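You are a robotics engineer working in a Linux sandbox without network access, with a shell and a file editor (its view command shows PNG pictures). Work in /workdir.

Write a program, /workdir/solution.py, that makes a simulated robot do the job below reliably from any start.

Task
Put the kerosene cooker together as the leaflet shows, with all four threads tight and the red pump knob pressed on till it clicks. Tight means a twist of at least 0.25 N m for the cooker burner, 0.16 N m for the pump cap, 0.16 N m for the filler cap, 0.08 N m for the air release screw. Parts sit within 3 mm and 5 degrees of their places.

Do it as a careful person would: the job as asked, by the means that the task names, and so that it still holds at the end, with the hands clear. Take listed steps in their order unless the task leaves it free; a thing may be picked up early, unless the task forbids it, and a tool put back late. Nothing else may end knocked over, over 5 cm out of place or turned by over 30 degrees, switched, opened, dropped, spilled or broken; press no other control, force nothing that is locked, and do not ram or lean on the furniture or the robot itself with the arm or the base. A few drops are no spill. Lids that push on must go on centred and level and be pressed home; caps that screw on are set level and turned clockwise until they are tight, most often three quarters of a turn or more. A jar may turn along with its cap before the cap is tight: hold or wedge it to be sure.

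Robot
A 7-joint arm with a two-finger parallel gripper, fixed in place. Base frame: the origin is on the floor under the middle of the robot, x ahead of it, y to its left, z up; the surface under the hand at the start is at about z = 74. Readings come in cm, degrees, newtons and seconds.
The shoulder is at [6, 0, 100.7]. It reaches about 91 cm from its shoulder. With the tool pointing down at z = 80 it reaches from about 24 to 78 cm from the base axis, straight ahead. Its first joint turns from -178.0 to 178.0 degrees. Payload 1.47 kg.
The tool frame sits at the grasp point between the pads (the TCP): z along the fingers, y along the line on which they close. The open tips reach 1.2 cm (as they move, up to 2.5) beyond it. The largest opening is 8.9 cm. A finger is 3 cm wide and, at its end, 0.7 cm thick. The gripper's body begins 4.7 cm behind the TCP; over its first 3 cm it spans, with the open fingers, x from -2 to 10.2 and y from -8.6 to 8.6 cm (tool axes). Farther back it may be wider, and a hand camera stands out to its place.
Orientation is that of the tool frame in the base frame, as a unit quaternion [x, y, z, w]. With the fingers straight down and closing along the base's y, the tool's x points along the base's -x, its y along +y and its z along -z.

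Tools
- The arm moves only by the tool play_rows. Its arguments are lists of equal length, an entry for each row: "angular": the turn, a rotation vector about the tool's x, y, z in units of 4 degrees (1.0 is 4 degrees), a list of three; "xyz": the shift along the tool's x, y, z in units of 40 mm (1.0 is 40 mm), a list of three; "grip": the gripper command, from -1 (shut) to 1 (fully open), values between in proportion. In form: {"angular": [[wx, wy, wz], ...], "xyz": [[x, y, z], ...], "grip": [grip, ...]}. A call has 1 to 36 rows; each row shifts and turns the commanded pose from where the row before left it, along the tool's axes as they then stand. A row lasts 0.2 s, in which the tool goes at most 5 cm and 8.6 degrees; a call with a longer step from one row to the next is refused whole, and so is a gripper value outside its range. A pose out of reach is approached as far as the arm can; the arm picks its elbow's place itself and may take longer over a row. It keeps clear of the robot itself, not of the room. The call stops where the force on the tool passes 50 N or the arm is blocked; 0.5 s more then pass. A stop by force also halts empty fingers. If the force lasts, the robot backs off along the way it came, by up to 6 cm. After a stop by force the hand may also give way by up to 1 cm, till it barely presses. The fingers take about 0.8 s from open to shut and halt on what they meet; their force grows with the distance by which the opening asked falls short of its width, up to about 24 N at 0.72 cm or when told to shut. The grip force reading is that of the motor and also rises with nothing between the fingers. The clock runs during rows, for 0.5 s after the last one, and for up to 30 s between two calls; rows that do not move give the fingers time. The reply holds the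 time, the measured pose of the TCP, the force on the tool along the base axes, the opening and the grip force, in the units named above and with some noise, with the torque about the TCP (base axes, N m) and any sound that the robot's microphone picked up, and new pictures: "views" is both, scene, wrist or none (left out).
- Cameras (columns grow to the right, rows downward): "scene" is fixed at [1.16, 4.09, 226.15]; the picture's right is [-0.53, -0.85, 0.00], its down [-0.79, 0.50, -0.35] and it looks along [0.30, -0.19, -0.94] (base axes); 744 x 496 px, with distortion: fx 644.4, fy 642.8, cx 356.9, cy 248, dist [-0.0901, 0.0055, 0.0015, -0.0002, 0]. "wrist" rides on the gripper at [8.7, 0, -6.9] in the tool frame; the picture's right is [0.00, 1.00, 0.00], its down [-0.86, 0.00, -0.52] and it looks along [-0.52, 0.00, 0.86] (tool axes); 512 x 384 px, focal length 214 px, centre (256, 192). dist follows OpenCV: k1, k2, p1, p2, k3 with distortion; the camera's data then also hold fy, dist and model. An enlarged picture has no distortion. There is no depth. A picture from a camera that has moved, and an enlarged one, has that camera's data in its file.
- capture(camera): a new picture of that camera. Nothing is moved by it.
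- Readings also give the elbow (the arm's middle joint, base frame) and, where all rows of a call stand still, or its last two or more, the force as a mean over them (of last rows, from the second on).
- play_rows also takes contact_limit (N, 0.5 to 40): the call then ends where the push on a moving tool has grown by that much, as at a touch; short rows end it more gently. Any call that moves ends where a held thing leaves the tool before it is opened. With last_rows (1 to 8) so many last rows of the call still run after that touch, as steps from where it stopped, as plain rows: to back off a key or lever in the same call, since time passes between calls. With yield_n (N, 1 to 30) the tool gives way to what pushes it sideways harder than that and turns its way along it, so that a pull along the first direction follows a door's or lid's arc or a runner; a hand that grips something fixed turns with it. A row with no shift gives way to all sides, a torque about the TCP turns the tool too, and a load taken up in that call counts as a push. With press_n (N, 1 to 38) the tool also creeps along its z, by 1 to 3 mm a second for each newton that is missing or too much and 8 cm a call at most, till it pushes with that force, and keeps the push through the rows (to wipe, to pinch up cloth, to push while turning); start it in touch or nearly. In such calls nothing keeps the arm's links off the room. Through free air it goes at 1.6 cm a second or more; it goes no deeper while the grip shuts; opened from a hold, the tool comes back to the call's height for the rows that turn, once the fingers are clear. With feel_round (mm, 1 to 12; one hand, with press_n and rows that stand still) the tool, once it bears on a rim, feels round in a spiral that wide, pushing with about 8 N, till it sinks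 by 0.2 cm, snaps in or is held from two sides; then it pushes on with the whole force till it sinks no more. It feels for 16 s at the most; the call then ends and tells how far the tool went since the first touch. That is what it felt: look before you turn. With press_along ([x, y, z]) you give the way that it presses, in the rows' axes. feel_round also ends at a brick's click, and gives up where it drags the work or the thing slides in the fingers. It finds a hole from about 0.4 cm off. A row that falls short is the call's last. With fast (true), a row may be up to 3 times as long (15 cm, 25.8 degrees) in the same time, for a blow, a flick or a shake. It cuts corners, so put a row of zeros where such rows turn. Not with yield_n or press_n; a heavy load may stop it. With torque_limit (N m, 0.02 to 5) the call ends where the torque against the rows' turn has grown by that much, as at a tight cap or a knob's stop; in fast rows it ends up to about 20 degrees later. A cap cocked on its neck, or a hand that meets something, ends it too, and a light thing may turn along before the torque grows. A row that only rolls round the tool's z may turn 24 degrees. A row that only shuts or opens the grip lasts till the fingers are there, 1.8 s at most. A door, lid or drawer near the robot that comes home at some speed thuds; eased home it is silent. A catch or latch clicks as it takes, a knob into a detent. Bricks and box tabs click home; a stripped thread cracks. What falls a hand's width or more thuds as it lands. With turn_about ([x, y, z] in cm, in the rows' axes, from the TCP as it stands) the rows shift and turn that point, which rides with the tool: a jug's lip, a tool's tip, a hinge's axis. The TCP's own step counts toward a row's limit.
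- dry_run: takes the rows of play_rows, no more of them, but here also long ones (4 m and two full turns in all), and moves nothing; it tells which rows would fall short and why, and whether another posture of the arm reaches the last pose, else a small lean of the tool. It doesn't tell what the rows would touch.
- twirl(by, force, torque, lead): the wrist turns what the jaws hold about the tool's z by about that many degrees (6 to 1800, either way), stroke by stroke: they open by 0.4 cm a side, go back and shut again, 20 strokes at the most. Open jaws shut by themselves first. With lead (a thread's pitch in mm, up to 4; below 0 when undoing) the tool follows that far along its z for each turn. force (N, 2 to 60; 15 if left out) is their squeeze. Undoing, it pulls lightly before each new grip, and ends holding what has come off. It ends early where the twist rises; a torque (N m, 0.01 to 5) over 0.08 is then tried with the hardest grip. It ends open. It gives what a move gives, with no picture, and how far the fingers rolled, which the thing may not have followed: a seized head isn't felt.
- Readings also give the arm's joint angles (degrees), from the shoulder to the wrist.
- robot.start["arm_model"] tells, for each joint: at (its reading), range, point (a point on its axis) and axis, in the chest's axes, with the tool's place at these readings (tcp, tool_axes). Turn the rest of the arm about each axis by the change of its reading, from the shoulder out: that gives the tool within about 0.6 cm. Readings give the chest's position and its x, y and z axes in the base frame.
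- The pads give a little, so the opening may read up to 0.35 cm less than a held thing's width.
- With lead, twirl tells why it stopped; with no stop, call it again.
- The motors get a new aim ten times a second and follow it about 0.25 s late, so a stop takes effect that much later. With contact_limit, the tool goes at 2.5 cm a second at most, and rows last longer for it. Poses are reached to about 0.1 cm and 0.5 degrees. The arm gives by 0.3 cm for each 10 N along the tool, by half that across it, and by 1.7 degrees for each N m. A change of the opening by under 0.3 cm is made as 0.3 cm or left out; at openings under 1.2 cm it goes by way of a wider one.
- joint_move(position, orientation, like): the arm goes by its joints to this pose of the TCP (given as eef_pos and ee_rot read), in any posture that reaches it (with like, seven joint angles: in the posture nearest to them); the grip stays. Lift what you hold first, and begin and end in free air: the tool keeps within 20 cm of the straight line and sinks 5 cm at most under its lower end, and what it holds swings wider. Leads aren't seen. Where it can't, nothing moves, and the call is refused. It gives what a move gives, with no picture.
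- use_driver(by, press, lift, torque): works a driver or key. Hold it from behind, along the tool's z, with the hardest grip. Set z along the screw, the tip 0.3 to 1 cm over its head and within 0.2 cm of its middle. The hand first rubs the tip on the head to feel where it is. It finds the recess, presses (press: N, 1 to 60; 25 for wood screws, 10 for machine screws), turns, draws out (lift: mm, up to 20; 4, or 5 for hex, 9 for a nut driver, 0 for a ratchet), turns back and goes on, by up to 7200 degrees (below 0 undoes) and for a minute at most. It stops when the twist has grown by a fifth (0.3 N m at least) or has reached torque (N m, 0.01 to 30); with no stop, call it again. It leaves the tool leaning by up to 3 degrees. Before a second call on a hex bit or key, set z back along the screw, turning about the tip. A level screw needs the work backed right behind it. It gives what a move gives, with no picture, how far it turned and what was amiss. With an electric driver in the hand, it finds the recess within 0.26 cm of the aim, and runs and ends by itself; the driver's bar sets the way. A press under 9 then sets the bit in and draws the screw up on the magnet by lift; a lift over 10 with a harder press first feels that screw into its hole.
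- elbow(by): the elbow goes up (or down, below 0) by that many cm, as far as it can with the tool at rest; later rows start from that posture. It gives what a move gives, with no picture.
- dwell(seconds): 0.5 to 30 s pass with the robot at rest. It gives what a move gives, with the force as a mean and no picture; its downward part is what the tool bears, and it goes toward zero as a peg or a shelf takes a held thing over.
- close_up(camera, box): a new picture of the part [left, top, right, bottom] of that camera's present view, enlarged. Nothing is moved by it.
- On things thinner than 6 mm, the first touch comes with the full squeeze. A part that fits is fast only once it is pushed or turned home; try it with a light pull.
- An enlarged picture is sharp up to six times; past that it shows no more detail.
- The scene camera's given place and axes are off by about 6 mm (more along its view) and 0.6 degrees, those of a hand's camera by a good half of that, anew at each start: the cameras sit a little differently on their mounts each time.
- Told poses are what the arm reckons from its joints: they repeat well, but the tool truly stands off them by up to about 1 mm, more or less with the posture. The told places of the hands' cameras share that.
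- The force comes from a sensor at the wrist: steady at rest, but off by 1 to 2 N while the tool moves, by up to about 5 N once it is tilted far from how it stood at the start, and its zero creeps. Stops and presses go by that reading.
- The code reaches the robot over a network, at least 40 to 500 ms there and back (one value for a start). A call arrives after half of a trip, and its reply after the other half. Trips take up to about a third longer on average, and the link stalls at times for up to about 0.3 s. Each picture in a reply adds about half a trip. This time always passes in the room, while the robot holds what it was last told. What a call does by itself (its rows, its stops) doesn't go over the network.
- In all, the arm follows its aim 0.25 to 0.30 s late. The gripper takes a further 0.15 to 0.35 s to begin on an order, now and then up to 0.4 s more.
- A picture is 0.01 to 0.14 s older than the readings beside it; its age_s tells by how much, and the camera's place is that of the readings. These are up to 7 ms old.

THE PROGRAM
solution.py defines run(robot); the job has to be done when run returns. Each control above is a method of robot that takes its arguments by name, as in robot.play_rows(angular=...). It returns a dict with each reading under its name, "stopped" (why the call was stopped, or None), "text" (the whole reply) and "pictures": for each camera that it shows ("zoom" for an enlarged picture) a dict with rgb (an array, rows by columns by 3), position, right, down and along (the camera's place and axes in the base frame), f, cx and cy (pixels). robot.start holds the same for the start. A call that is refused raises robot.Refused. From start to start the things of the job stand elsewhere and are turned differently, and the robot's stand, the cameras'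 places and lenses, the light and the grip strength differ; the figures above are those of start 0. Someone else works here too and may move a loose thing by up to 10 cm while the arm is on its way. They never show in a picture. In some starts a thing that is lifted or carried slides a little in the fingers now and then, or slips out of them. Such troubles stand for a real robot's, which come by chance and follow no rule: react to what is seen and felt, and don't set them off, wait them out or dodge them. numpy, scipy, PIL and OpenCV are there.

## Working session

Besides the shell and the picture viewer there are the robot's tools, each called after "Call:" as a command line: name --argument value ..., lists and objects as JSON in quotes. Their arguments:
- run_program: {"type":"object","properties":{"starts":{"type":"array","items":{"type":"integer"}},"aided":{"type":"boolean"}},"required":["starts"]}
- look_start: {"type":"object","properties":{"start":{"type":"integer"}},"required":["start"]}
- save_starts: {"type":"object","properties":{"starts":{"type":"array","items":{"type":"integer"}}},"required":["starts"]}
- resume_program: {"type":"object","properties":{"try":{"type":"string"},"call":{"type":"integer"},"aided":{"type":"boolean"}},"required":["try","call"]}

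Start 0 reads:
clock: 0.0
eef_pos: [39.73, -2.0, 105.09]
ee_rot: [0.002, 1.0, 0.0, 0.0]
wrist_force: [0.0, 0.0, 0.0]
moment: [0.0, 0.0, 0.0]
opening: 8.88
finger_force: 0.0
joint angles: [71.9, -53.3, -48.5, 126.2, -37.1, 94.3, -145.2]
elbow: [3.1, -21.62, 121.0]
chest position: [0.0, -0.0, 100.7]
chest axes: [[1.0, -0.0002, 0.0], [0.0002, 1.0, 0.0], [0.0, 0.0, 1.0]]
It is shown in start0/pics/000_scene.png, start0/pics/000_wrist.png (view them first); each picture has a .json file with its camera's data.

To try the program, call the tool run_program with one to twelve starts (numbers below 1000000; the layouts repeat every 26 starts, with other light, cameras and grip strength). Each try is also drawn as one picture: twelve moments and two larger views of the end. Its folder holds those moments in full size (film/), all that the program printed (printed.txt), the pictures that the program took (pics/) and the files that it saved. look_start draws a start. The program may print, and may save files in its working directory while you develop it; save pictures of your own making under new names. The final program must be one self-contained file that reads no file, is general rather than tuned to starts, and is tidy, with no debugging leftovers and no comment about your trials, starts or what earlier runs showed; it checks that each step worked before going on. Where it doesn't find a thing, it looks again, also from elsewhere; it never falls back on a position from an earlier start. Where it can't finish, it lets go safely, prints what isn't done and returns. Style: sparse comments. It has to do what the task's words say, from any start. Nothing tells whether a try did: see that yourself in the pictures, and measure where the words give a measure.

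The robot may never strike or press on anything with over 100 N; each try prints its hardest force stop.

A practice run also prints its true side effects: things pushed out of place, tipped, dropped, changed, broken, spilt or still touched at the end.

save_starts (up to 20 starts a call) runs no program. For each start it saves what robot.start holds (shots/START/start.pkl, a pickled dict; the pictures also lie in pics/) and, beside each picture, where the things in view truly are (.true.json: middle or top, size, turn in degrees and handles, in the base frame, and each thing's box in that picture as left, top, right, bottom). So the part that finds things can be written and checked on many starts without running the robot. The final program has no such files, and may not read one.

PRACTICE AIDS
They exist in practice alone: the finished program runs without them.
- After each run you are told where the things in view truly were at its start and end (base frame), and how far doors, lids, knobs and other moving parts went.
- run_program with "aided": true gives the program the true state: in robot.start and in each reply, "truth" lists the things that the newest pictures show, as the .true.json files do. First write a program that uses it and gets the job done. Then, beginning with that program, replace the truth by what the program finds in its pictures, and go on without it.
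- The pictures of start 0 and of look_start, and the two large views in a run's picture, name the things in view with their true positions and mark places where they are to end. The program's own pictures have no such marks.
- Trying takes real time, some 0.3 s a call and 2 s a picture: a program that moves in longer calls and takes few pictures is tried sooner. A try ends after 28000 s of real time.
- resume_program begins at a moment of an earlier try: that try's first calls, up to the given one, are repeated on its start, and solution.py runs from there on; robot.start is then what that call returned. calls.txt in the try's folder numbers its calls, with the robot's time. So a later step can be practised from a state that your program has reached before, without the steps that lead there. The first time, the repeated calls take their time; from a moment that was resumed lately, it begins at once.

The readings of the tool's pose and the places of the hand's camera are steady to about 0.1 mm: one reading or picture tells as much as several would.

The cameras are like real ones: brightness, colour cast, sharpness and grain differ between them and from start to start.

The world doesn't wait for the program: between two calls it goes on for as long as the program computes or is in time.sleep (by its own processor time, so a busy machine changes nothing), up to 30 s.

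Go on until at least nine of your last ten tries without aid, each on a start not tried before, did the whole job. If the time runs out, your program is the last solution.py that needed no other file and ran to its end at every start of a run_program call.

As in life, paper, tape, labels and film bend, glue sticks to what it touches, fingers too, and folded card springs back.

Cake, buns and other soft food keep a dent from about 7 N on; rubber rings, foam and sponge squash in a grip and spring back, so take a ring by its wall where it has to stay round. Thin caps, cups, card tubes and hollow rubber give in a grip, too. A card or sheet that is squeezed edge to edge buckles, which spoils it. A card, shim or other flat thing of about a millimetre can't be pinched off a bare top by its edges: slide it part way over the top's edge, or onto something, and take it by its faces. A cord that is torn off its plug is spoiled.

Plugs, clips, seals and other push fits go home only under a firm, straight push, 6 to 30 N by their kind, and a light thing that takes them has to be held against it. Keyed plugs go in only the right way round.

```bash
cd /workdir; ls -laR . | head -50; cat start0/pics/*.json; nproc; free -g; python3 -c "import cv2, numpy, scipy; print(cv2.__version__, numpy.__version__, scipy.__version__)"; python3 --version; pip list 2>/dev/null
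```

```text
.:
total 16
drwxr-xr-x  4 agent agent 4096 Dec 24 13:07 .
drwxr-xr-x 22 root  root  4096 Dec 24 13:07 ..
drwxr-xr-x  2 agent agent 4096 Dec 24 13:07 pics
drwxr-xr-x  3 agent agent 4096 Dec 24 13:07 start0

./pics:
total 8
drwxr-xr-x 2 agent agent 4096 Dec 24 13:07 .
drwxr-xr-x 4 agent agent 4096 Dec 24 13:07 ..

./start0:
total 12
drwxr-xr-x 3 agent agent 4096 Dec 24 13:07 .
drwxr-xr-x 4 agent agent 4096 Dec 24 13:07 ..
drwxr-xr-x 2 agent agent 4096 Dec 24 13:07 pics

./start0/pics:
total 824
drwxr-xr-x 2 agent agent   4096 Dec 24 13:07 .
drwxr-xr-x 3 agent agent   4096 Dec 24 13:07 ..
-rw-r--r-- 1 agent agent    274 Jan  1  1970 000_scene.json
-rw-r--r-- 1 agent agent 503513 Jan  1  1970 000_scene.png
-rw-r--r-- 1 agent agent    193 Jan  1  1970 000_wrist.json
-rw-r--r-- 1 agent agent 321848 Jan  1  1970 000_wrist.png
{"position": [1.16, 4.09, 226.15], "right": [-0.5308, -0.8475, 0.0], "down": [-0.7934, 0.4969, -0.3515], "along": [0.2979, -0.1866, -0.9362], "f": 644.4, "cx": 356.9, "cy": 248.0, "fy": 642.8, "dist": [-0.0901, 0.0055, 0.0015, -0.0002, 0], "model": "radial", "age_s": 0.088}{"position": [31.12, -2.0, 112.05], "right": [0.0039, 1.0, 0.0003], "down": [0.8555, -0.0034, 0.5179], "along": [0.5179, -0.0018, -0.8555], "f": 213.8, "cx": 256.0, "cy": 192.0, "age_s": 0.045}2
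               total        used        free      shared  buff/cache   available
Mem:               3           0           3           0           0           3
Swap:              0           0           0
4.12.0 2.3.5 1.16.1
Python 3.13.15
```

View /workdir/start0/pics/000_scene.png

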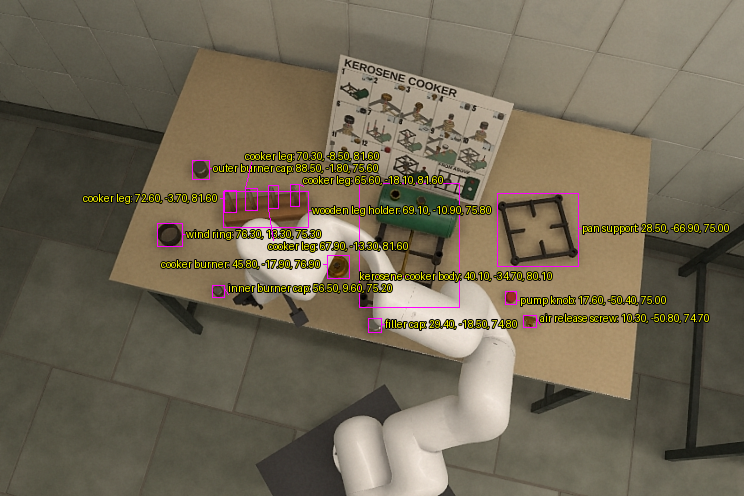

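View /workdir/start0/pics/000_wrist.png

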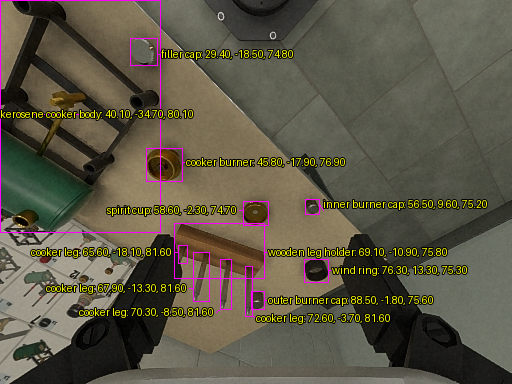

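Call:
save_starts --starts '[0,1,2,3,4,5,6,7,8,9,10,11,12,13,14,15,16,17,18,19]'

```text
shots/0: start.pkl, pics/000_scene.true.json, pics/000_wrist.true.json
shots/1: start.pkl, pics/000_scene.true.json, pics/000_wrist.true.json
shots/2: start.pkl, pics/000_scene.true.json, pics/000_wrist.true.json
shots/3: start.pkl, pics/000_scene.true.json, pics/000_wrist.true.json
shots/4: start.pkl, pics/000_scene.true.json, pics/000_wrist.true.json
shots/5: start.pkl, pics/000_scene.true.json, pics/000_wrist.true.json
shots/6: start.pkl, pics/000_scene.true.json, pics/000_wrist.true.json
shots/7: start.pkl, pics/000_scene.true.json, pics/000_wrist.true.json
shots/8: start.pkl, pics/000_scene.true.json, pics/000_wrist.true.json
shots/9: start.pkl, pics/000_scene.true.json, pics/000_wrist.true.json
shots/10: start.pkl, pics/000_scene.true.json, pics/000_wrist.true.json
shots/11: start.pkl, pics/000_scene.true.json, pics/000_wrist.true.json
shots/12: start.pkl, pics/000_scene.true.json, pics/000_wrist.true.json
shots/13: start.pkl, pics/000_scene.true.json, pics/000_wrist.true.json
shots/14: start.pkl, pics/000_scene.true.json, pics/000_wrist.true.json
shots/15: start.pkl, pics/000_scene.true.json, pics/000_wrist.true.json
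shots/16: start.pkl, pics/000_scene.true.json, pics/000_wrist.true.json
shots/17: start.pkl, pics/000_scene.true.json, pics/000_wrist.true.json
shots/18: start.pkl, pics/000_scene.true.json, pics/000_wrist.true.json
shots/19: start.pkl, pics/000_scene.true.json, pics/000_wrist.true.json
```

Call:
look_start --start 1

```text
clock: 0.0
eef_pos: [44.76, 22.34, 109.6]
ee_rot: [-0.001, 1.0, 0.0, 0.0]
wrist_force: [0.0, 0.0, 0.0]
moment: [0.0, 0.0, 0.0]
opening: 8.87
finger_force: 0.1
joint angles: [30.7, -5.9, -0.7, 102.2, -0.1, 83.6, -150.0]
elbow: [7.99, 1.11, 130.38]
chest position: [-0.02, -0.0, 100.7]
chest axes: [[1.0, 0.0004, 0.0], [-0.0004, 1.0, 0.0], [0.0, 0.0, 1.0]]
pictures: runs/002_start1/pics/000_scene.png, runs/002_start1/pics/000_wrist.png
```

Call:
save_starts --starts '[20,21,22,23,24,25]'

```text
shots/20: start.pkl, pics/000_scene.true.json, pics/000_wrist.true.json
shots/21: start.pkl, pics/000_scene.true.json, pics/000_wrist.true.json
shots/22: start.pkl, pics/000_scene.true.json, pics/000_wrist.true.json
shots/23: start.pkl, pics/000_scene.true.json, pics/000_wrist.true.json
shots/24: start.pkl, pics/000_scene.true.json, pics/000_wrist.true.json
shots/25: start.pkl, pics/000_scene.true.json, pics/000_wrist.true.json
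```

View /workdir/runs/002_start1/pics/000_scene.png

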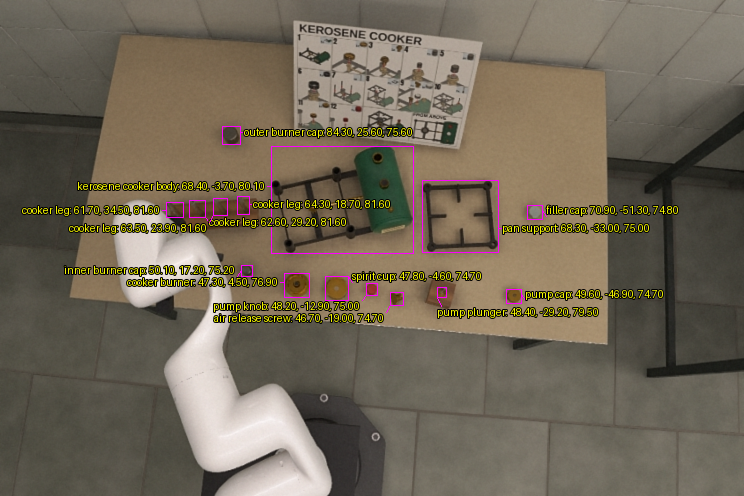

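```bash
cd /workdir; ls -R shots/0; cat shots/0/pics/000_scene.true.json; python3 -c "
import pickle
d=pickle.load(open('shots/0/start.pkl','rb'))
for k,v in d.items():
    if k=='pictures':
        for c,p in v.items(): print(c,{a:(b if a!='rgb' else b.shape) for a,b in p.items()})
    else: print(k,repr(v))
"
```

```text
shots/0:
pics
start.pkl

shots/0/pics:
000_scene.json
000_scene.png
000_scene.true.json
000_wrist.json
000_wrist.png
000_wrist.true.json
{"time_s": 0.0, "things": [{"name": "kerosene cooker body", "centre": [40.1, -34.7, 80.1], "size": [30.9, 19.4, 12.2], "yaw": -46.0, "tilt": 0, "foot_top_z": [74.0, 86.2], "box": [359, 183, 459, 307]}, {"name": "spirit cup", "centre": [58.6, -2.3, 74.7], "size": [5.4, 5.4, 1.4], "yaw": 133.0, "tilt": 0, "foot_top_z": [74.0, 75.4]}, {"name": "inner burner cap", "centre": [56.5, 9.6, 75.2], "size": [2.4, 2.4, 2.5], "yaw": 145.0, "tilt": 0, "foot_top_z": [74.0, 76.5], "box": [212, 285, 224, 297]}, {"name": "outer burner cap", "centre": [88.5, -1.8, 75.6], "size": [3.8, 3.8, 3.2], "yaw": 103.0, "tilt": 0, "foot_top_z": [74.0, 77.2], "box": [192, 160, 209, 179]}, {"name": "wind ring", "centre": [76.3, 13.3, 75.3], "size": [5.6, 5.5, 2.6], "yaw": 55.0, "tilt": 0, "foot_top_z": [74.0, 76.6], "box": [157, 223, 182, 246]}, {"name": "cooker leg", "centre": [72.6, -3.7, 81.6], "size": [1.2, 1.2, 14.1], "yaw": -116.0, "tilt": 0, "foot_top_z": [74.6, 88.7], "box": [224, 190, 236, 212]}, {"name": "cooker leg", "centre": [70.3, -8.5, 81.6], "size": [1.2, 1.2, 14.1], "yaw": -116.0, "tilt": 0, "foot_top_z": [74.6, 88.7], "box": [245, 188, 257, 210]}, {"name": "cooker leg", "centre": [67.9, -13.3, 81.6], "size": [1.2, 1.2, 14.1], "yaw": -116.0, "tilt": 0, "foot_top_z": [74.6, 88.7], "box": [268, 185, 278, 208]}, {"name": "cooker leg",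 "centre": [65.6, -18.1, 81.6], "size": [1.2, 1.2, 14.1], "yaw": -116.0, "tilt": 0, "foot_top_z": [74.6, 88.7], "box": [290, 184, 299, 206]}, {"name": "pan support", "centre": [28.5, -66.9, 75.0], "size": [17.2, 17.1, 2.0], "yaw": 156.0, "tilt": 0, "foot_top_z": [74.0, 76.0], "box": [497, 193, 578, 266]}, {"name": "cooker burner", "centre": [45.8, -17.9, 76.9], "size": [5.8, 5.8, 5.8], "yaw": 29.0, "tilt": 0, "foot_top_z": [74.0, 79.8], "box": [327, 255, 349, 278]}, {"name": "pump knob", "centre": [17.6, -50.4, 75.0], "size": [2.6, 2.6, 1.9], "yaw": -27.0, "tilt": 0, "foot_top_z": [74.0, 75.9], "box": [505, 291, 516, 304]}, {"name": "filler cap", "centre": [29.4, -18.5, 74.8], "size": [3.2, 3.2, 1.6], "yaw": -126.0, "tilt": 0, "foot_top_z": [74.0, 75.6], "box": [368, 318, 381, 332]}, {"name": "air release screw", "centre": [10.3, -50.8, 74.7], "size": [3.0, 1.7, 2.6], "yaw": 44.0, "tilt": 112, "foot_top_z": [73.4, 76.0], "box": [523, 315, 536, 327]}, {"name": "wooden leg holder", "centre": [69.1, -10.9, 75.8], "size": [21.0, 6.0, 3.6], "yaw": -116.0, "tilt": 0, "foot_top_z": [74.0, 77.6], "box": [223, 191, 308, 227]}]}stopped None
text 'clock: 0.0\neef_pos: [39.73, -2.0, 105.09]\nee_rot: [0.002, 1.0, 0.0, 0.0]\nwrist_force: [0.0, 0.0, 0.0]\nmoment: [0.0, 0.0, 0.0]\nopening: 8.88\nfinger_force: 0.0\njoint angles: [71.9, -53.3, -48.5, 126.2, -37.1, 94.3, -145.2]\nelbow: [3.1, -21.62, 121.0]\nchest position: [0.0, -0.0, 100.7]\nchest axes: [[1.0, -0.0002, 0.0], [0.0002, 1.0, 0.0], [0.0, 0.0, 1.0]]'
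clock 0.0
eef_pos [39.73, -2.0, 105.09]
ee_rot [0.002, 1.0, 0.0, 0.0]
wrist_force [0.0, 0.0, 0.0]
moment [0.0, 0.0, 0.0]
opening 8.88
finger_force 0.0
joint angles [71.9, -53.3, -48.5, 126.2, -37.1, 94.3, -145.2]
elbow [3.1, -21.62, 121.0]
chest position [0.0, -0.0, 100.7]
chest axes [[1.0, -0.0002, 0.0], [0.0002, 1.0, 0.0], [0.0, 0.0, 1.0]]
scene {'position': array([  1.16,   4.09, 226.15]), 'right': array([-0.5308, -0.8475,  0.    ]), 'down': array([-0.7934,  0.4969, -0.3515]), 'along': array([ 0.2979, -0.1866, -0.9362]), 'f': 644.4, 'cx': 356.9, 'cy': 248.0, 'fy': 642.8, 'dist': array([-0.0901,  0.0055,  0.0015, -0.0002,  0.    ]), 'model': 'radial', 'age_s': 0.088, 'rgb': (496, 744, 3)}
wrist {'position': array([ 31.12,  -2.  , 112.05]), 'right': array([3.9e-03, 1.0e+00, 3.0e-04]), 'down': array([ 0.8555, -0.0034,  0.5179]), 'along': array([ 0.5179, -0.0018, -0.8555]), 'f': 213.8, 'cx': 256.0, 'cy': 192.0, 'age_s': 0.045, 'rgb': (384, 512, 3)}
arm_model {'at': [71.9, -53.32, -48.52, 126.19, -37.06, 94.31, -145.24], 'range': [[-175.0, 175.0], [-116.0, 118.0], [-175.0, 175.0], [-3.0, 181.0], [-175.0, 175.0], [-95.0, 178.0], [-175.0, 175.0]], 'point': [[6.0, 0.0, 0.0], [6.0, 0.0, 0.0], [-1.3, -22.34, 17.5], [3.08, -21.58, 20.29], [33.47, -6.32, 29.06], [33.47, -6.32, 29.06], [39.73, -2.0, 19.37]], 'axis': [[0.0, 0.0, 1.0], [-0.9505, 0.3107, 0.0], [-0.2492, -0.7623, 0.5973], [-0.4905, 0.6312, 0.6009], [0.8211, 0.5657, 0.076], [-0.5674, 0.8235, 0.0], [0.0007, 0.0005, -1.0]], 'slides': [False, False, False, False, False, False, False], 'tcp': [39.74, -1.99, 4.39], 'tool_axes': [[-1.0, 0.0034, -0.0007], [0.0034, 1.0, 0.0005], [0.0007, 0.0005, -1.0]]}
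```

```bash
cd /workdir; mkdir -p tmp; cat > tmp/lay.py <<'E'
import json,glob,pickle,numpy as np,cv2
ims=[]
for s in range(26):
    T={}
    for c in ('scene','wrist'):
        for t in json.load(open(f'shots/{s}/pics/000_{c}.true.json'))['things']:
            T[(t['name'],tuple(t['centre']))]=t
    d=pickle.load(open(f'shots/{s}/start.pkl','rb'))
    p=d['pictures']['scene']
    print(s,'eef',d['eef_pos'],'cam',p['position'],p['along'],p['f'],p['rgb'].shape, d['pictures']['wrist']['f'],d['pictures']['wrist']['rgb'].shape,[k for k in d['pictures']['wrist'] if k in('dist','fy')], d['chest position'])
    if s<26:
      print('   ',' | '.join(f"{k[0].replace('cooker ','').replace('kerosene ','')} {t['centre'][0]:.0f},{t['centre'][1]:.0f}"+(f" y{t['yaw']:.0f}" if 'body' in k[0] or 'holder' in k[0] else '')+(f" t{t['tilt']}" if t['tilt'] else '') for k,t in sorted(T.items()) if k[0]!='cooker leg'))
    ims.append(p['rgb'])
for j in range(3):
    sub=ims[j*9:j*9+9]
    while len(sub)<9: sub.append(np.zeros_like(ims[0]))
    M=np.vstack([np.hstack([cv2.resize(i,(620,413),interpolation=cv2.INTER_AREA) for i in sub[r*3:r*3+3]]) for r in range(3)])
    cv2.imwrite(f'tmp/m{j}.png',M[:,:,::-1])
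E
python3 tmp/lay.py
```

```text
0 eef [39.73, -2.0, 105.09] cam [  1.16   4.09 226.15] [ 0.2979 -0.1866 -0.9362] 644.4 (496, 744, 3) 213.8 (384, 512, 3) [] [0.0, -0.0, 100.7]
    air release screw 10,-51 t112 | burner 46,-18 | filler cap 29,-18 | inner burner cap 56,10 | body 40,-35 y-46 | outer burner cap 88,-2 | pan support 28,-67 | pump knob 18,-50 | spirit cup 59,-2 | wind ring 76,13 | wooden leg holder 69,-11 y-116
1 eef [44.76, 22.34, 109.6] cam [ 23.39 -11.92 225.94] [ 0.231   0.0214 -0.9727] 644.4 (496, 744, 3) 213.8 (384, 512, 3) [] [-0.02, -0.0, 100.7]
    air release screw 47,-19 t112 | burner 47,4 | filler cap 71,-51 | inner burner cap 50,17 | body 68,-4 y-72 | outer burner cap 84,26 | pan support 68,-33 | pump cap 50,-47 | pump knob 48,-13 | pump plunger 48,-29 | spirit cup 48,-5 | wind ring 47,42
2 eef [34.44, 30.95, 112.64] cam [ 54.84 -59.23 155.18] [-0.0364  0.7526 -0.6574] 636.0 (496, 744, 3) 213.8 (384, 512, 3) [] [0.0, 0.01, 100.71]
    air release screw 66,-6 t112 | burner 26,29 | filler cap 70,-1 | inner burner cap 8,42 | body 50,31 y-52 | outer burner cap 1,50 | pan support 81,12 | pump cap 47,10 | pump knob 51,-4 | pump plunger 59,2 | spirit cup 28,42 | wind ring 36,20
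3 eef [36.2, 34.84, 110.8] cam [ 17.13  -8.18 215.3 ] [ 0.1594  0.3284 -0.931 ] 644.4 (496, 744, 3) 213.8 (384, 512, 3) [] [0.01, 0.0, 100.7]
    air release screw 63,-4 t112 | burner 8,65 | filler cap 56,4 | inner burner cap 6,51 | body 32,37 y-48 | outer burner cap 35,67 | pan support 62,23 | pump cap 49,42 | pump knob 65,7 | pump plunger 52,12 | spirit cup 20,77 | wind ring 14,54
4 eef [45.32, -16.45, 103.89] cam [ 19.62  -1.29 194.5 ] [ 0.1805 -0.0226 -0.9833] 568.7 (496, 744, 3) 213.8 (384, 512, 3) [] [0.01, -0.01, 100.7]
    air release screw 38,-36 t112 | burner 64,37 | filler cap 40,-56 | inner burner cap 30,31 | body 49,-2 y-85 | outer burner cap 34,-3 | pan support 55,-36 | pump cap 29,-22 | pump knob 32,-44 | pump plunger 40,-26 | spirit cup 52,45 | wind ring 38,32
5 eef [43.63, 26.83, 106.94] cam [ 19.07  -3.65 222.31] [ 0.116   0.3242 -0.9389] 644.4 (496, 744, 3) 213.8 (384, 512, 3) [] [-0.01, -0.01, 100.7]
    air release screw 50,17 t112 | burner 20,74 | filler cap 26,39 | inner burner cap 2,71 | body 40,46 y133 | outer burner cap 0,52 | pan support 64,29 | pump cap 40,26 | pump knob 49,8 | pump plunger 35,18 | spirit cup 22,31 | wind ring 8,48
6 eef [40.26, -22.83, 111.87] cam [ -0.72  62.29 155.02] [ 0.4084 -0.6107 -0.6785] 546.0 (496, 744, 3) 213.8 (384, 512, 3) [] [0.0, -0.01, 100.71]
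    air release screw 30,-45 t112 | burner 40,36 | filler cap 34,-31 | inner burner cap 61,29 | body 48,-8 y-78 | outer burner cap 61,14 | pan support 53,-49 | pump cap 30,-22 | pump knob 44,-34 | pump plunger 34,-38 | spirit cup 31,-4 | wind ring 40,17
7 eef [39.12, 1.72, 109.57] cam [ 4.1630e+01 -1.0000e-01  1.9477e+02] [ 0.0109  0.2525 -0.9675] 577.5 (496, 744, 3) 213.8 (384, 512, 3) [] [0.01, 0.0, 100.69]
    air release screw 62,24 t112 | burner 8,63 | filler cap 54,17 | inner burner cap 48,65 | body 48,37 y-153 | outer burner cap 12,55 | pan support 85,10 | pump cap 69,27 | pump knob 70,2 | pump plunger 60,12 | spirit cup 41,77 | wind ring 26,46
8 eef [34.17, 10.68, 112.09] cam [ 10.83   0.42 194.39] [ 0.2182 -0.0509 -0.9746] 560.2 (496, 744, 3) 213.8 (384, 512, 3) [] [-0.0, 0.0, 100.72]
    air release screw 47,-32 t112 | burner 40,39 | filler cap 31,-40 | inner burner cap 30,9 | body 49,-5 y-88 | outer burner cap 32,27 | pan support 53,-46 | pump cap 30,-16 | pump knob 35,-54 | pump plunger 36,-28 | spirit cup 31,2 | wind ring 35,18
9 eef [36.5, 11.72, 112.27] cam [-11.4   48.35 182.17] [ 0.3145 -0.1447 -0.9382] 437.9 (496, 744, 3) 213.8 (384, 512, 3) [] [-0.01, -0.01, 100.71]
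    air release screw 47,6 t112 | burner 18,39 | filler cap 24,25 | inner burner cap 12,42 | body 34,46 y-35 | outer burner cap -1,55 | pan support 56,24 | pump cap 54,7 | pump knob 30,20 | pump plunger 41,15 | spirit cup -9,64 | wind ring 5,47
10 eef [8.3, 47.04, 105.12] cam [ 29.42   1.96 191.06] [ 0.0992  0.2198 -0.9705] 510.7 (496, 744, 3) 213.8 (384, 512, 3) [] [-0.01, 0.01, 100.7]
    air release screw 40,16 t112 | burner 23,70 | filler cap 34,22 | inner burner cap 4,54 | body 42,44 y-42 | outer burner cap 12,47 | pan support 69,22 | pump cap 55,4 | pump knob 34,12 | pump plunger 50,14 | spirit cup 21,54 | wind ring 30,31
11 eef [45.46, 1.14, 109.46] cam [  2.71  43.35 182.15] [ 0.2546 -0.1463 -0.9559] 432.3 (496, 744, 3) 213.8 (384, 512, 3) [] [0.0, -0.0, 100.7]
    air release screw 70,3 t112 | burner 2,58 | filler cap 50,3 | inner burner cap 18,53 | body 45,43 y-55 | outer burner cap 12,63 | pan support 67,19 | pump cap 58,-2 | pump knob 48,18 | pump plunger 52,11 | spirit cup 41,22 | wind ring 25,72
12 eef [35.43, -29.8, 111.08] cam [  0.71  30.6  222.93] [ 0.2608 -0.2615 -0.9293] 606.9 (496, 744, 3) 213.8 (384, 512, 3) [] [0.0, 0.0, 100.71]
    air release screw 30,-22 t112 | burner 59,15 | filler cap 38,-30 | inner burner cap 36,10 | body 53,-8 y-101 | outer burner cap 57,33 | pan support 62,-42 | pump cap 42,-50 | pump knob 33,-34 | pump plunger 46,-31 | spirit cup 39,45 | wind ring 38,21
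13 eef [43.68, -29.03, 102.66] cam [ -7.65  -0.9  222.2 ] [ 0.3341 -0.1707 -0.9269] 644.4 (496, 744, 3) 213.8 (384, 512, 3) [] [-0.01, 0.01, 100.69]
    air release screw 27,-48 t112 | burner 60,7 | filler cap 5,-45 | inner burner cap 54,-14 | body 41,-29 y-45 | outer burner cap 88,-4 | pan support 19,-63 | pump cap 16,-44 | pump knob 12,-34 | pump plunger 22,-38 | spirit cup 32,-9 | wind ring 44,-5
14 eef [26.27, 42.69, 110.49] cam [ 11.99  24.42 192.03] [ 0.117  -0.0172 -0.993 ] 467.0 (496, 744, 3) 213.8 (384, 512, 3) [] [-0.01, -0.01, 100.7]
    air release screw 65,-14 t112 | burner 22,28 | filler cap 35,13 | inner burner cap 34,58 | body 40,41 y-133 | outer burner cap 3,57 | pan support 61,19 | pump cap 51,2 | pump knob 33,18 | pump plunger 47,8 | spirit cup 14,39 | wind ring 6,68
15 eef [3.81, 40.12, 106.59] cam [ 20.37   3.33 188.7 ] [ 0.115   0.3226 -0.9395] 640.6 (496, 744, 3) 213.8 (384, 512, 3) [] [0.01, 0.01, 100.71]
    air release screw 67,-0 t112 | burner 28,66 | filler cap 48,4 | inner burner cap 14,38 | body 39,42 y131 | outer burner cap 8,48 | pan support 65,18 | pump cap 30,21 | pump knob 54,29 | pump plunger 35,16 | spirit cup 24,29 | wind ring -6,58
16 eef [38.72, 6.12, 108.18] cam [ 31.42   0.77 188.38] [ 0.198   0.272  -0.9417] 606.3 (496, 744, 3) 213.8 (384, 512, 3) [] [0.0, -0.0, 100.69]
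    air release screw 56,-0 t112 | burner 24,34 | filler cap 68,-7 | inner burner cap 7,51 | body 48,33 y50 | outer burner cap 23,44 | pan support 75,17 | pump cap 87,6 | pump knob 59,6 | pump plunger 56,16 | spirit cup 41,55 | wind ring 17,69
17 eef [14.17, 36.08, 105.53] cam [ 31.13   6.28 197.14] [ 0.0539  0.2805 -0.9583] 566.2 (496, 744, 3) 213.8 (384, 512, 3) [] [-0.0, -0.01, 100.67]
    air release screw 56,28 t112 | burner 12,52 | filler cap 64,-1 | inner burner cap 17,48 | body 40,42 y129 | outer burner cap 29,74 | pan support 70,22 | pump cap 27,22 | pump knob 48,1 | pump plunger 53,16 | spirit cup 22,32 | wind ring -6,74
18 eef [53.29, -3.44, 103.31] cam [ 27.19  23.   191.85] [ 0.153   0.0845 -0.9846] 581.1 (496, 744, 3) 213.8 (384, 512, 3) [] [0.0, 0.02, 100.68]
    air release screw 55,22 t112 | burner 13,67 | filler cap 65,14 | inner burner cap 32,70 | body 48,44 y-39 | outer burner cap 24,50 | pan support 77,26 | pump cap 68,2 | pump knob 47,21 | pump plunger 56,12 | spirit cup 13,53 | wind ring 37,30
19 eef [39.37, 8.48, 107.89] cam [  6.94 -20.92 221.69] [ 0.2806  0.147  -0.9485] 644.4 (496, 744, 3) 213.8 (384, 512, 3) [] [-0.0, 0.02, 100.71]
    air release screw 47,-19 t112 | burner 74,34 | filler cap 53,-18 | inner burner cap 37,47 | body 51,6 y-104 | outer burner cap 31,2 | pan support 54,-35 | pump cap 30,-9 | pump knob 33,-36 | pump plunger 34,-20 | spirit cup 37,32 | wind ring 32,20
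20 eef [39.02, -3.59, 106.46] cam [ 21.37 -19.48 215.52] [ 0.2045  0.367  -0.9075] 644.4 (496, 744, 3) 213.8 (384, 512, 3) [] [0.02, -0.0, 100.7]
    air release screw 71,6 t112 | burner 9,53 | filler cap 62,1 | inner burner cap 34,39 | body 53,35 y42 | outer burner cap 27,33 | pan support 75,22 | pump cap 87,9 | pump knob 78,-2 | pump plunger 61,11 | spirit cup 43,50 | wind ring 24,44
21 eef [40.18, -22.95, 111.21] cam [ 22.92  10.15 189.94] [ 0.2266 -0.0047 -0.974 ] 545.1 (496, 744, 3) 213.8 (384, 512, 3) [] [0.01, 0.0, 100.71]
    air release screw 41,-35 t112 | burner 52,25 | filler cap 66,-27 | inner burner cap 72,52 | body 57,9 y3 | outer burner cap 41,55 | pan support 63,-14 | pump cap 55,-38 | pump knob 48,-5 | pump plunger 44,-20 | spirit cup 52,52 | wind ring 51,36
22 eef [45.41, 17.88, 107.32] cam [ 14.81 -70.3  147.32] [ 0.3943  0.6733 -0.6255] 620.2 (496, 744, 3) 213.8 (384, 512, 3) [] [-0.01, -0.0, 100.68]
    air release screw 35,-23 t112 | burner 44,51 | filler cap 54,-13 | inner burner cap 61,44 | body 61,8 y-92 | outer burner cap 44,12 | pan support 70,-23 | pump cap 45,-25 | pump knob 38,6 | pump plunger 40,-2 | spirit cup 65,34 | wind ring 40,38
23 eef [43.49, 7.72, 103.24] cam [ -3.61  18.07 181.57] [ 0.3814  0.1827 -0.9062] 644.4 (496, 744, 3) 213.8 (384, 512, 3) [] [0.0, -0.0, 100.7]
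    air release screw 71,9 t112 | burner 17,48 | filler cap 54,7 | inner burner cap 6,60 | body 40,40 y45 | outer burner cap 10,42 | pan support 67,22 | pump cap 50,30 | pump knob 40,17 | pump plunger 43,11 | spirit cup 22,28 | wind ring 13,32
24 eef [39.13, -1.42, 107.11] cam [ 14.86  11.11 194.7 ] [ 0.2301  0.1763 -0.9571] 628.6 (496, 744, 3) 213.8 (384, 512, 3) [] [-0.01, -0.01, 100.7]
    air release screw 62,-3 t112 | burner 8,53 | filler cap 67,2 | inner burner cap 19,77 | body 56,35 y147 | outer burner cap 38,60 | pan support 81,13 | pump cap 35,27 | pump knob 42,18 | pump plunger 54,4 | spirit cup 21,38 | wind ring 32,66
25 eef [21.62, 35.48, 110.87] cam [  1.52   9.95 224.23] [ 0.2227  0.1901 -0.9562] 644.4 (496, 744, 3) 213.8 (384, 512, 3) [] [0.0, -0.0, 100.7]
    air release screw 38,22 t112 | burner 17,50 | filler cap 58,-1 | inner burner cap 8,61 | body 32,38 y42 | outer burner cap 21,77 | pan support 67,18 | pump cap 48,11 | pump knob 48,34 | pump plunger 44,17 | spirit cup -3,60 | wind ring 33,64
```

View /workdir/tmp/m0.png

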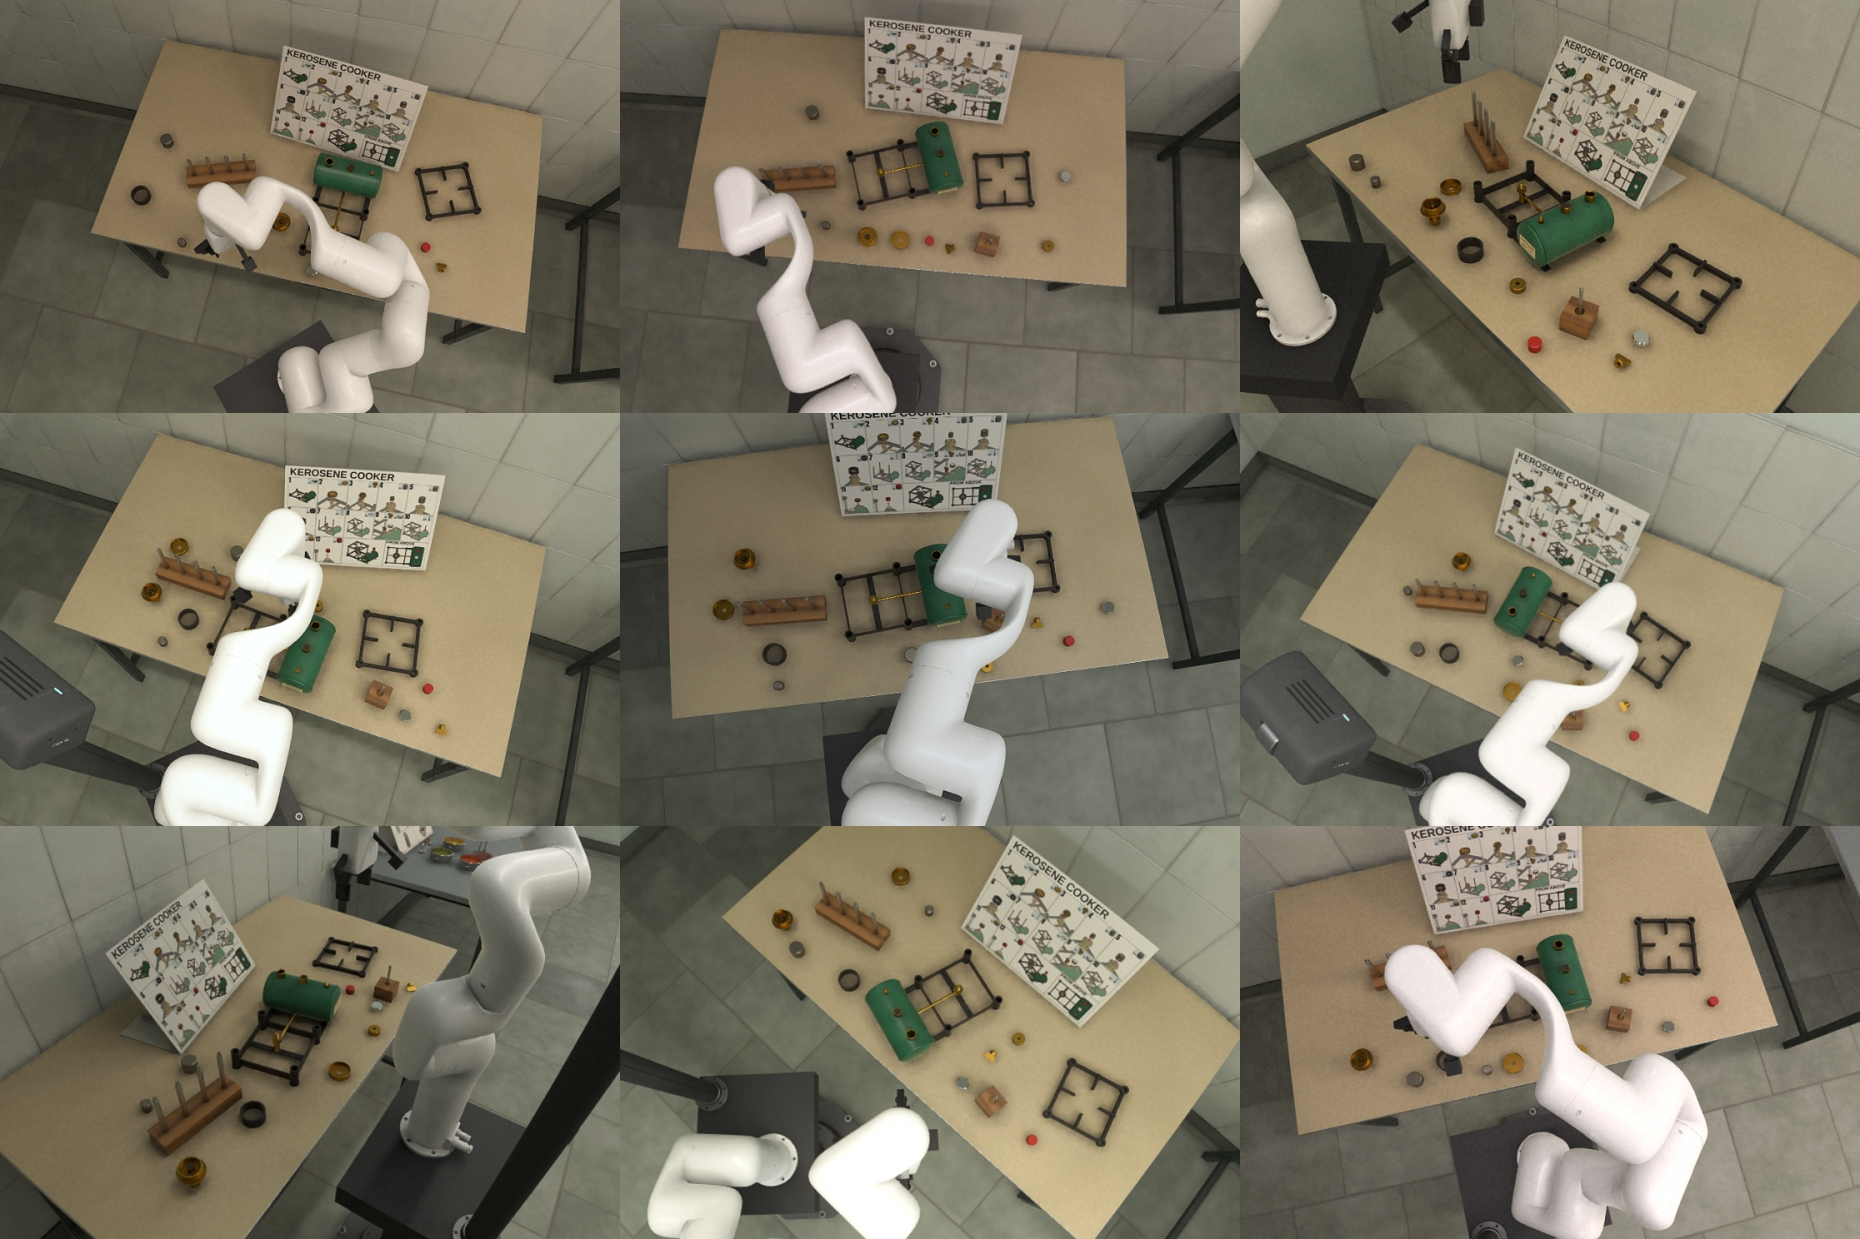

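```bash
cd /workdir; cat > solution.py <<'E'
import numpy as np
def run(robot):
    print([a for a in dir(robot) if not a.startswith('_')])
    r=robot.close_up(camera='scene',box=[285,10,490,160])
    print(r['text']); print({k:(v if k!='rgb' else v.shape) for k,v in r['pictures']['zoom'].items()})
    for box in ([290,30,390,100],[380,35,480,105],[290,80,390,150],[380,85,480,155],[265,140,425,260],[270,260,460,320]):
        r=robot.close_up(camera='scene',box=box)
        print({k:(v if k!='rgb' else v.shape) for k,v in r['pictures']['zoom'].items()})
E
```

```text
(no output)
```

Call:
run_program --starts '[1]' --aided true

```text
start 1: the program ran to its end; ended at 1 s after 7 calls; force stops 0; side effects: none; picture: runs/004_start1/film.png
truly, at the start (base frame, cm): kerosene cooker body middle [68.4, -3.7, 80.1], turned -72.0 degrees; spirit cup middle [47.8, -4.6, 74.7], turned -156.0 degrees; inner burner cap middle [50.1, 17.2, 75.2], turned 4.0 degrees; outer burner cap middle [84.3, 25.6, 75.6], turned -160.0 degrees; wind ring middle [47.3, 42.5, 75.3], turned -120.0 degrees; cooker leg middle [61.7, 34.5, 81.6], turned -80.0 degrees; cooker leg middle [62.6, 29.2, 81.6], turned -80.0 degrees; cooker leg middle [63.5, 23.9, 81.6], turned -80.0 degrees; cooker leg middle [64.3, 18.7, 81.6], turned -80.0 degrees; pan support middle [68.3, -33.0, 75.0], turned -83.0 degrees; pump plunger middle [48.4, -29.2, 79.5], turned -102.0 degrees; cooker burner middle [47.3, 4.5, 76.9], turned -155.0 degrees; pump cap middle [49.6, -46.9, 74.7], turned 13.0 degrees; pump knob middle [48.2, -12.9, 75.0], turned -160.0 degrees; filler cap middle [70.9, -51.3, 74.8], turned 133.0 degrees; air release screw middle [46.7, -19.0, 74.7], turned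 -161.0 degrees
truly, at the end (base frame, cm): kerosene cooker body middle [68.4, -3.7, 80.1], turned -72.0 degrees; spirit cup middle [47.8, -4.6, 74.7], turned -156.0 degrees; inner burner cap middle [50.1, 17.2, 75.2], turned 4.0 degrees; outer burner cap middle [84.3, 25.6, 75.6], turned -160.0 degrees; wind ring middle [47.3, 42.5, 75.3], turned -120.0 degrees; cooker leg middle [61.7, 34.5, 81.6], turned -80.0 degrees; cooker leg middle [62.6, 29.2, 81.6], turned -80.0 degrees; cooker leg middle [63.5, 23.9, 81.6], turned -80.0 degrees; cooker leg middle [64.3, 18.7, 81.6], turned -80.0 degrees; pan support middle [68.3, -33.0, 75.0], turned -83.0 degrees; pump plunger middle [48.4, -29.2, 79.5], turned -102.0 degrees; cooker burner middle [47.3, 4.5, 76.9], turned -155.0 degrees; pump cap middle [49.6, -46.9, 74.7], turned 13.0 degrees; pump knob middle [48.2, -12.9, 75.0], turned -160.0 degrees; filler cap middle [70.9, -51.3, 74.8], turned 133.0 degrees; air release screw middle [46.7, -19.0, 74.7], turned -161.0 degrees
['Refused', 'start']
3.23 times; it has an f, cx and cy of its own
{'position': array([ 23.39, -11.92, 225.94]), 'right': array([ 0.0923, -0.9957,  0.    ]), 'down': array([-0.9686, -0.0898, -0.232 ]), 'along': array([ 0.231 ,  0.0214, -0.9727]), 'f': 2083.8, 'cx': 270.8, 'cy': 786.2, 'age_s': 0.072, 'rgb': (500, 744, 3)}
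{'position': array([ 23.39, -11.92, 225.94]), 'right': array([ 0.0923, -0.9957,  0.    ]), 'down': array([-0.9686, -0.0898, -0.232 ]), 'along': array([ 0.231 ,  0.0214, -0.9727]), 'f': 4464.7, 'cx': 490.6, 'cy': 1534.6, 'age_s': 0.076, 'rgb': (500, 744, 3)}
{'position': array([ 23.39, -11.92, 225.94]), 'right': array([ 0.0923, -0.9957,  0.    ]), 'down': array([-0.9686, -0.0898, -0.232 ]), 'along': array([ 0.231 ,  0.0214, -0.9727]), 'f': 4432.0, 'cx': -137.8, 'cy': 1491.6, 'age_s': 0.07, 'rgb': (500, 744, 3)}
{'position': array([ 23.39, -11.92, 225.94]), 'right': array([ 0.0923, -0.9957,  0.    ]), 'down': array([-0.9686, -0.0898, -0.232 ]), 'along': array([ 0.231 ,  0.0214, -0.9727]), 'f': 4520.2, 'cx': 491.4, 'cy': 1191.5, 'age_s': 0.074, 'rgb': (500, 744, 3)}
{'position': array([ 23.39, -11.92, 225.94]), 'right': array([ 0.0923, -0.9957,  0.    ]), 'down': array([-0.9686, -0.0898, -0.232 ]), 'along': array([ 0.231 ,  0.0214, -0.9727]), 'f': 4497.8, 'cx': -142.9, 'cy': 1152.8, 'age_s': 0.101, 'rgb': (500, 744, 3)}
{'position': array([ 23.39, -11.92, 225.94]), 'right': array([ 0.0923, -0.9957,  0.    ]), 'down': array([-0.9686, -0.0898, -0.232 ]), 'along': array([ 0.231 ,  0.0214, -0.9727]), 'f': 2666.4, 'cx': 421.4, 'cy': 450.2, 'age_s': 0.071, 'rgb': (500, 744, 3)}
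{'position': array([ 23.39, -11.92, 225.94]), 'right': array([ 0.0923, -0.9957,  0.    ]), 'down': array([-0.9686, -0.0898, -0.232 ]), 'along': array([ 0.231 ,  0.0214, -0.9727]), 'f': 2516.2, 'cx': 340.1, 'cy': 85.2, 'age_s': 0.098, 'rgb': (500, 744, 3)}
```

```bash
cd /workdir; ls -R runs/004_start1; cat runs/004_start1/calls.txt; cat > tmp/mont.py <<'E'
import sys,cv2,numpy as np
out=sys.argv[1]; cols=int(sys.argv[2]); w=int(sys.argv[3]); fs=sys.argv[4:]
ims=[cv2.imread(f) for f in fs]
h=max(int(round(i.shape[0]*w/i.shape[1])) for i in ims)
T=[]
for f,i in zip(fs,ims):
    j=cv2.resize(i,(w,int(round(i.shape[0]*w/i.shape[1]))),interpolation=cv2.INTER_AREA if w<i.shape[1] else cv2.INTER_CUBIC)
    t=np.zeros((h,w,3),np.uint8); t[:j.shape[0]]=j
    cv2.putText(t,f.split('/')[-1][:-4],(3,14),0,0.45,(0,255,255),1); T.append(t)
while len(T)%cols: T.append(np.zeros_like(T[0]))
cv2.imwrite(out,np.vstack([np.hstack(T[r:r+cols]) for r in range(0,len(T),cols)]))
E
python3 tmp/mont.py tmp/a.png 2 744 runs/004_start1/pics/00[2-7]*.png
```

```text
runs/004_start1:
calls.txt
film
film.png
pics
printed.txt
solution.py

runs/004_start1/film:
00_0s.png
01_0s.png
02_0s.png
03_0s.png
04_0s.png
05_0s.png
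06_1s.png
07_1s.png
08_1s.png
09_1s.png
10_1s.png
11_1s.png

runs/004_start1/pics:
000_scene.json
000_scene.png
000_wrist.json
000_wrist.png
001_zoom.json
001_zoom.png
002_zoom.json
002_zoom.png
003_zoom.json
003_zoom.png
004_zoom.json
004_zoom.png
005_zoom.json
005_zoom.png
006_zoom.json
006_zoom.png
007_zoom.json
007_zoom.png
1 0.1 s close_up
2 0.2 s close_up
3 0.4 s close_up
4 0.6 s close_up
5 0.7 s close_up
6 0.9 s close_up
7 1.1 s close_up
```

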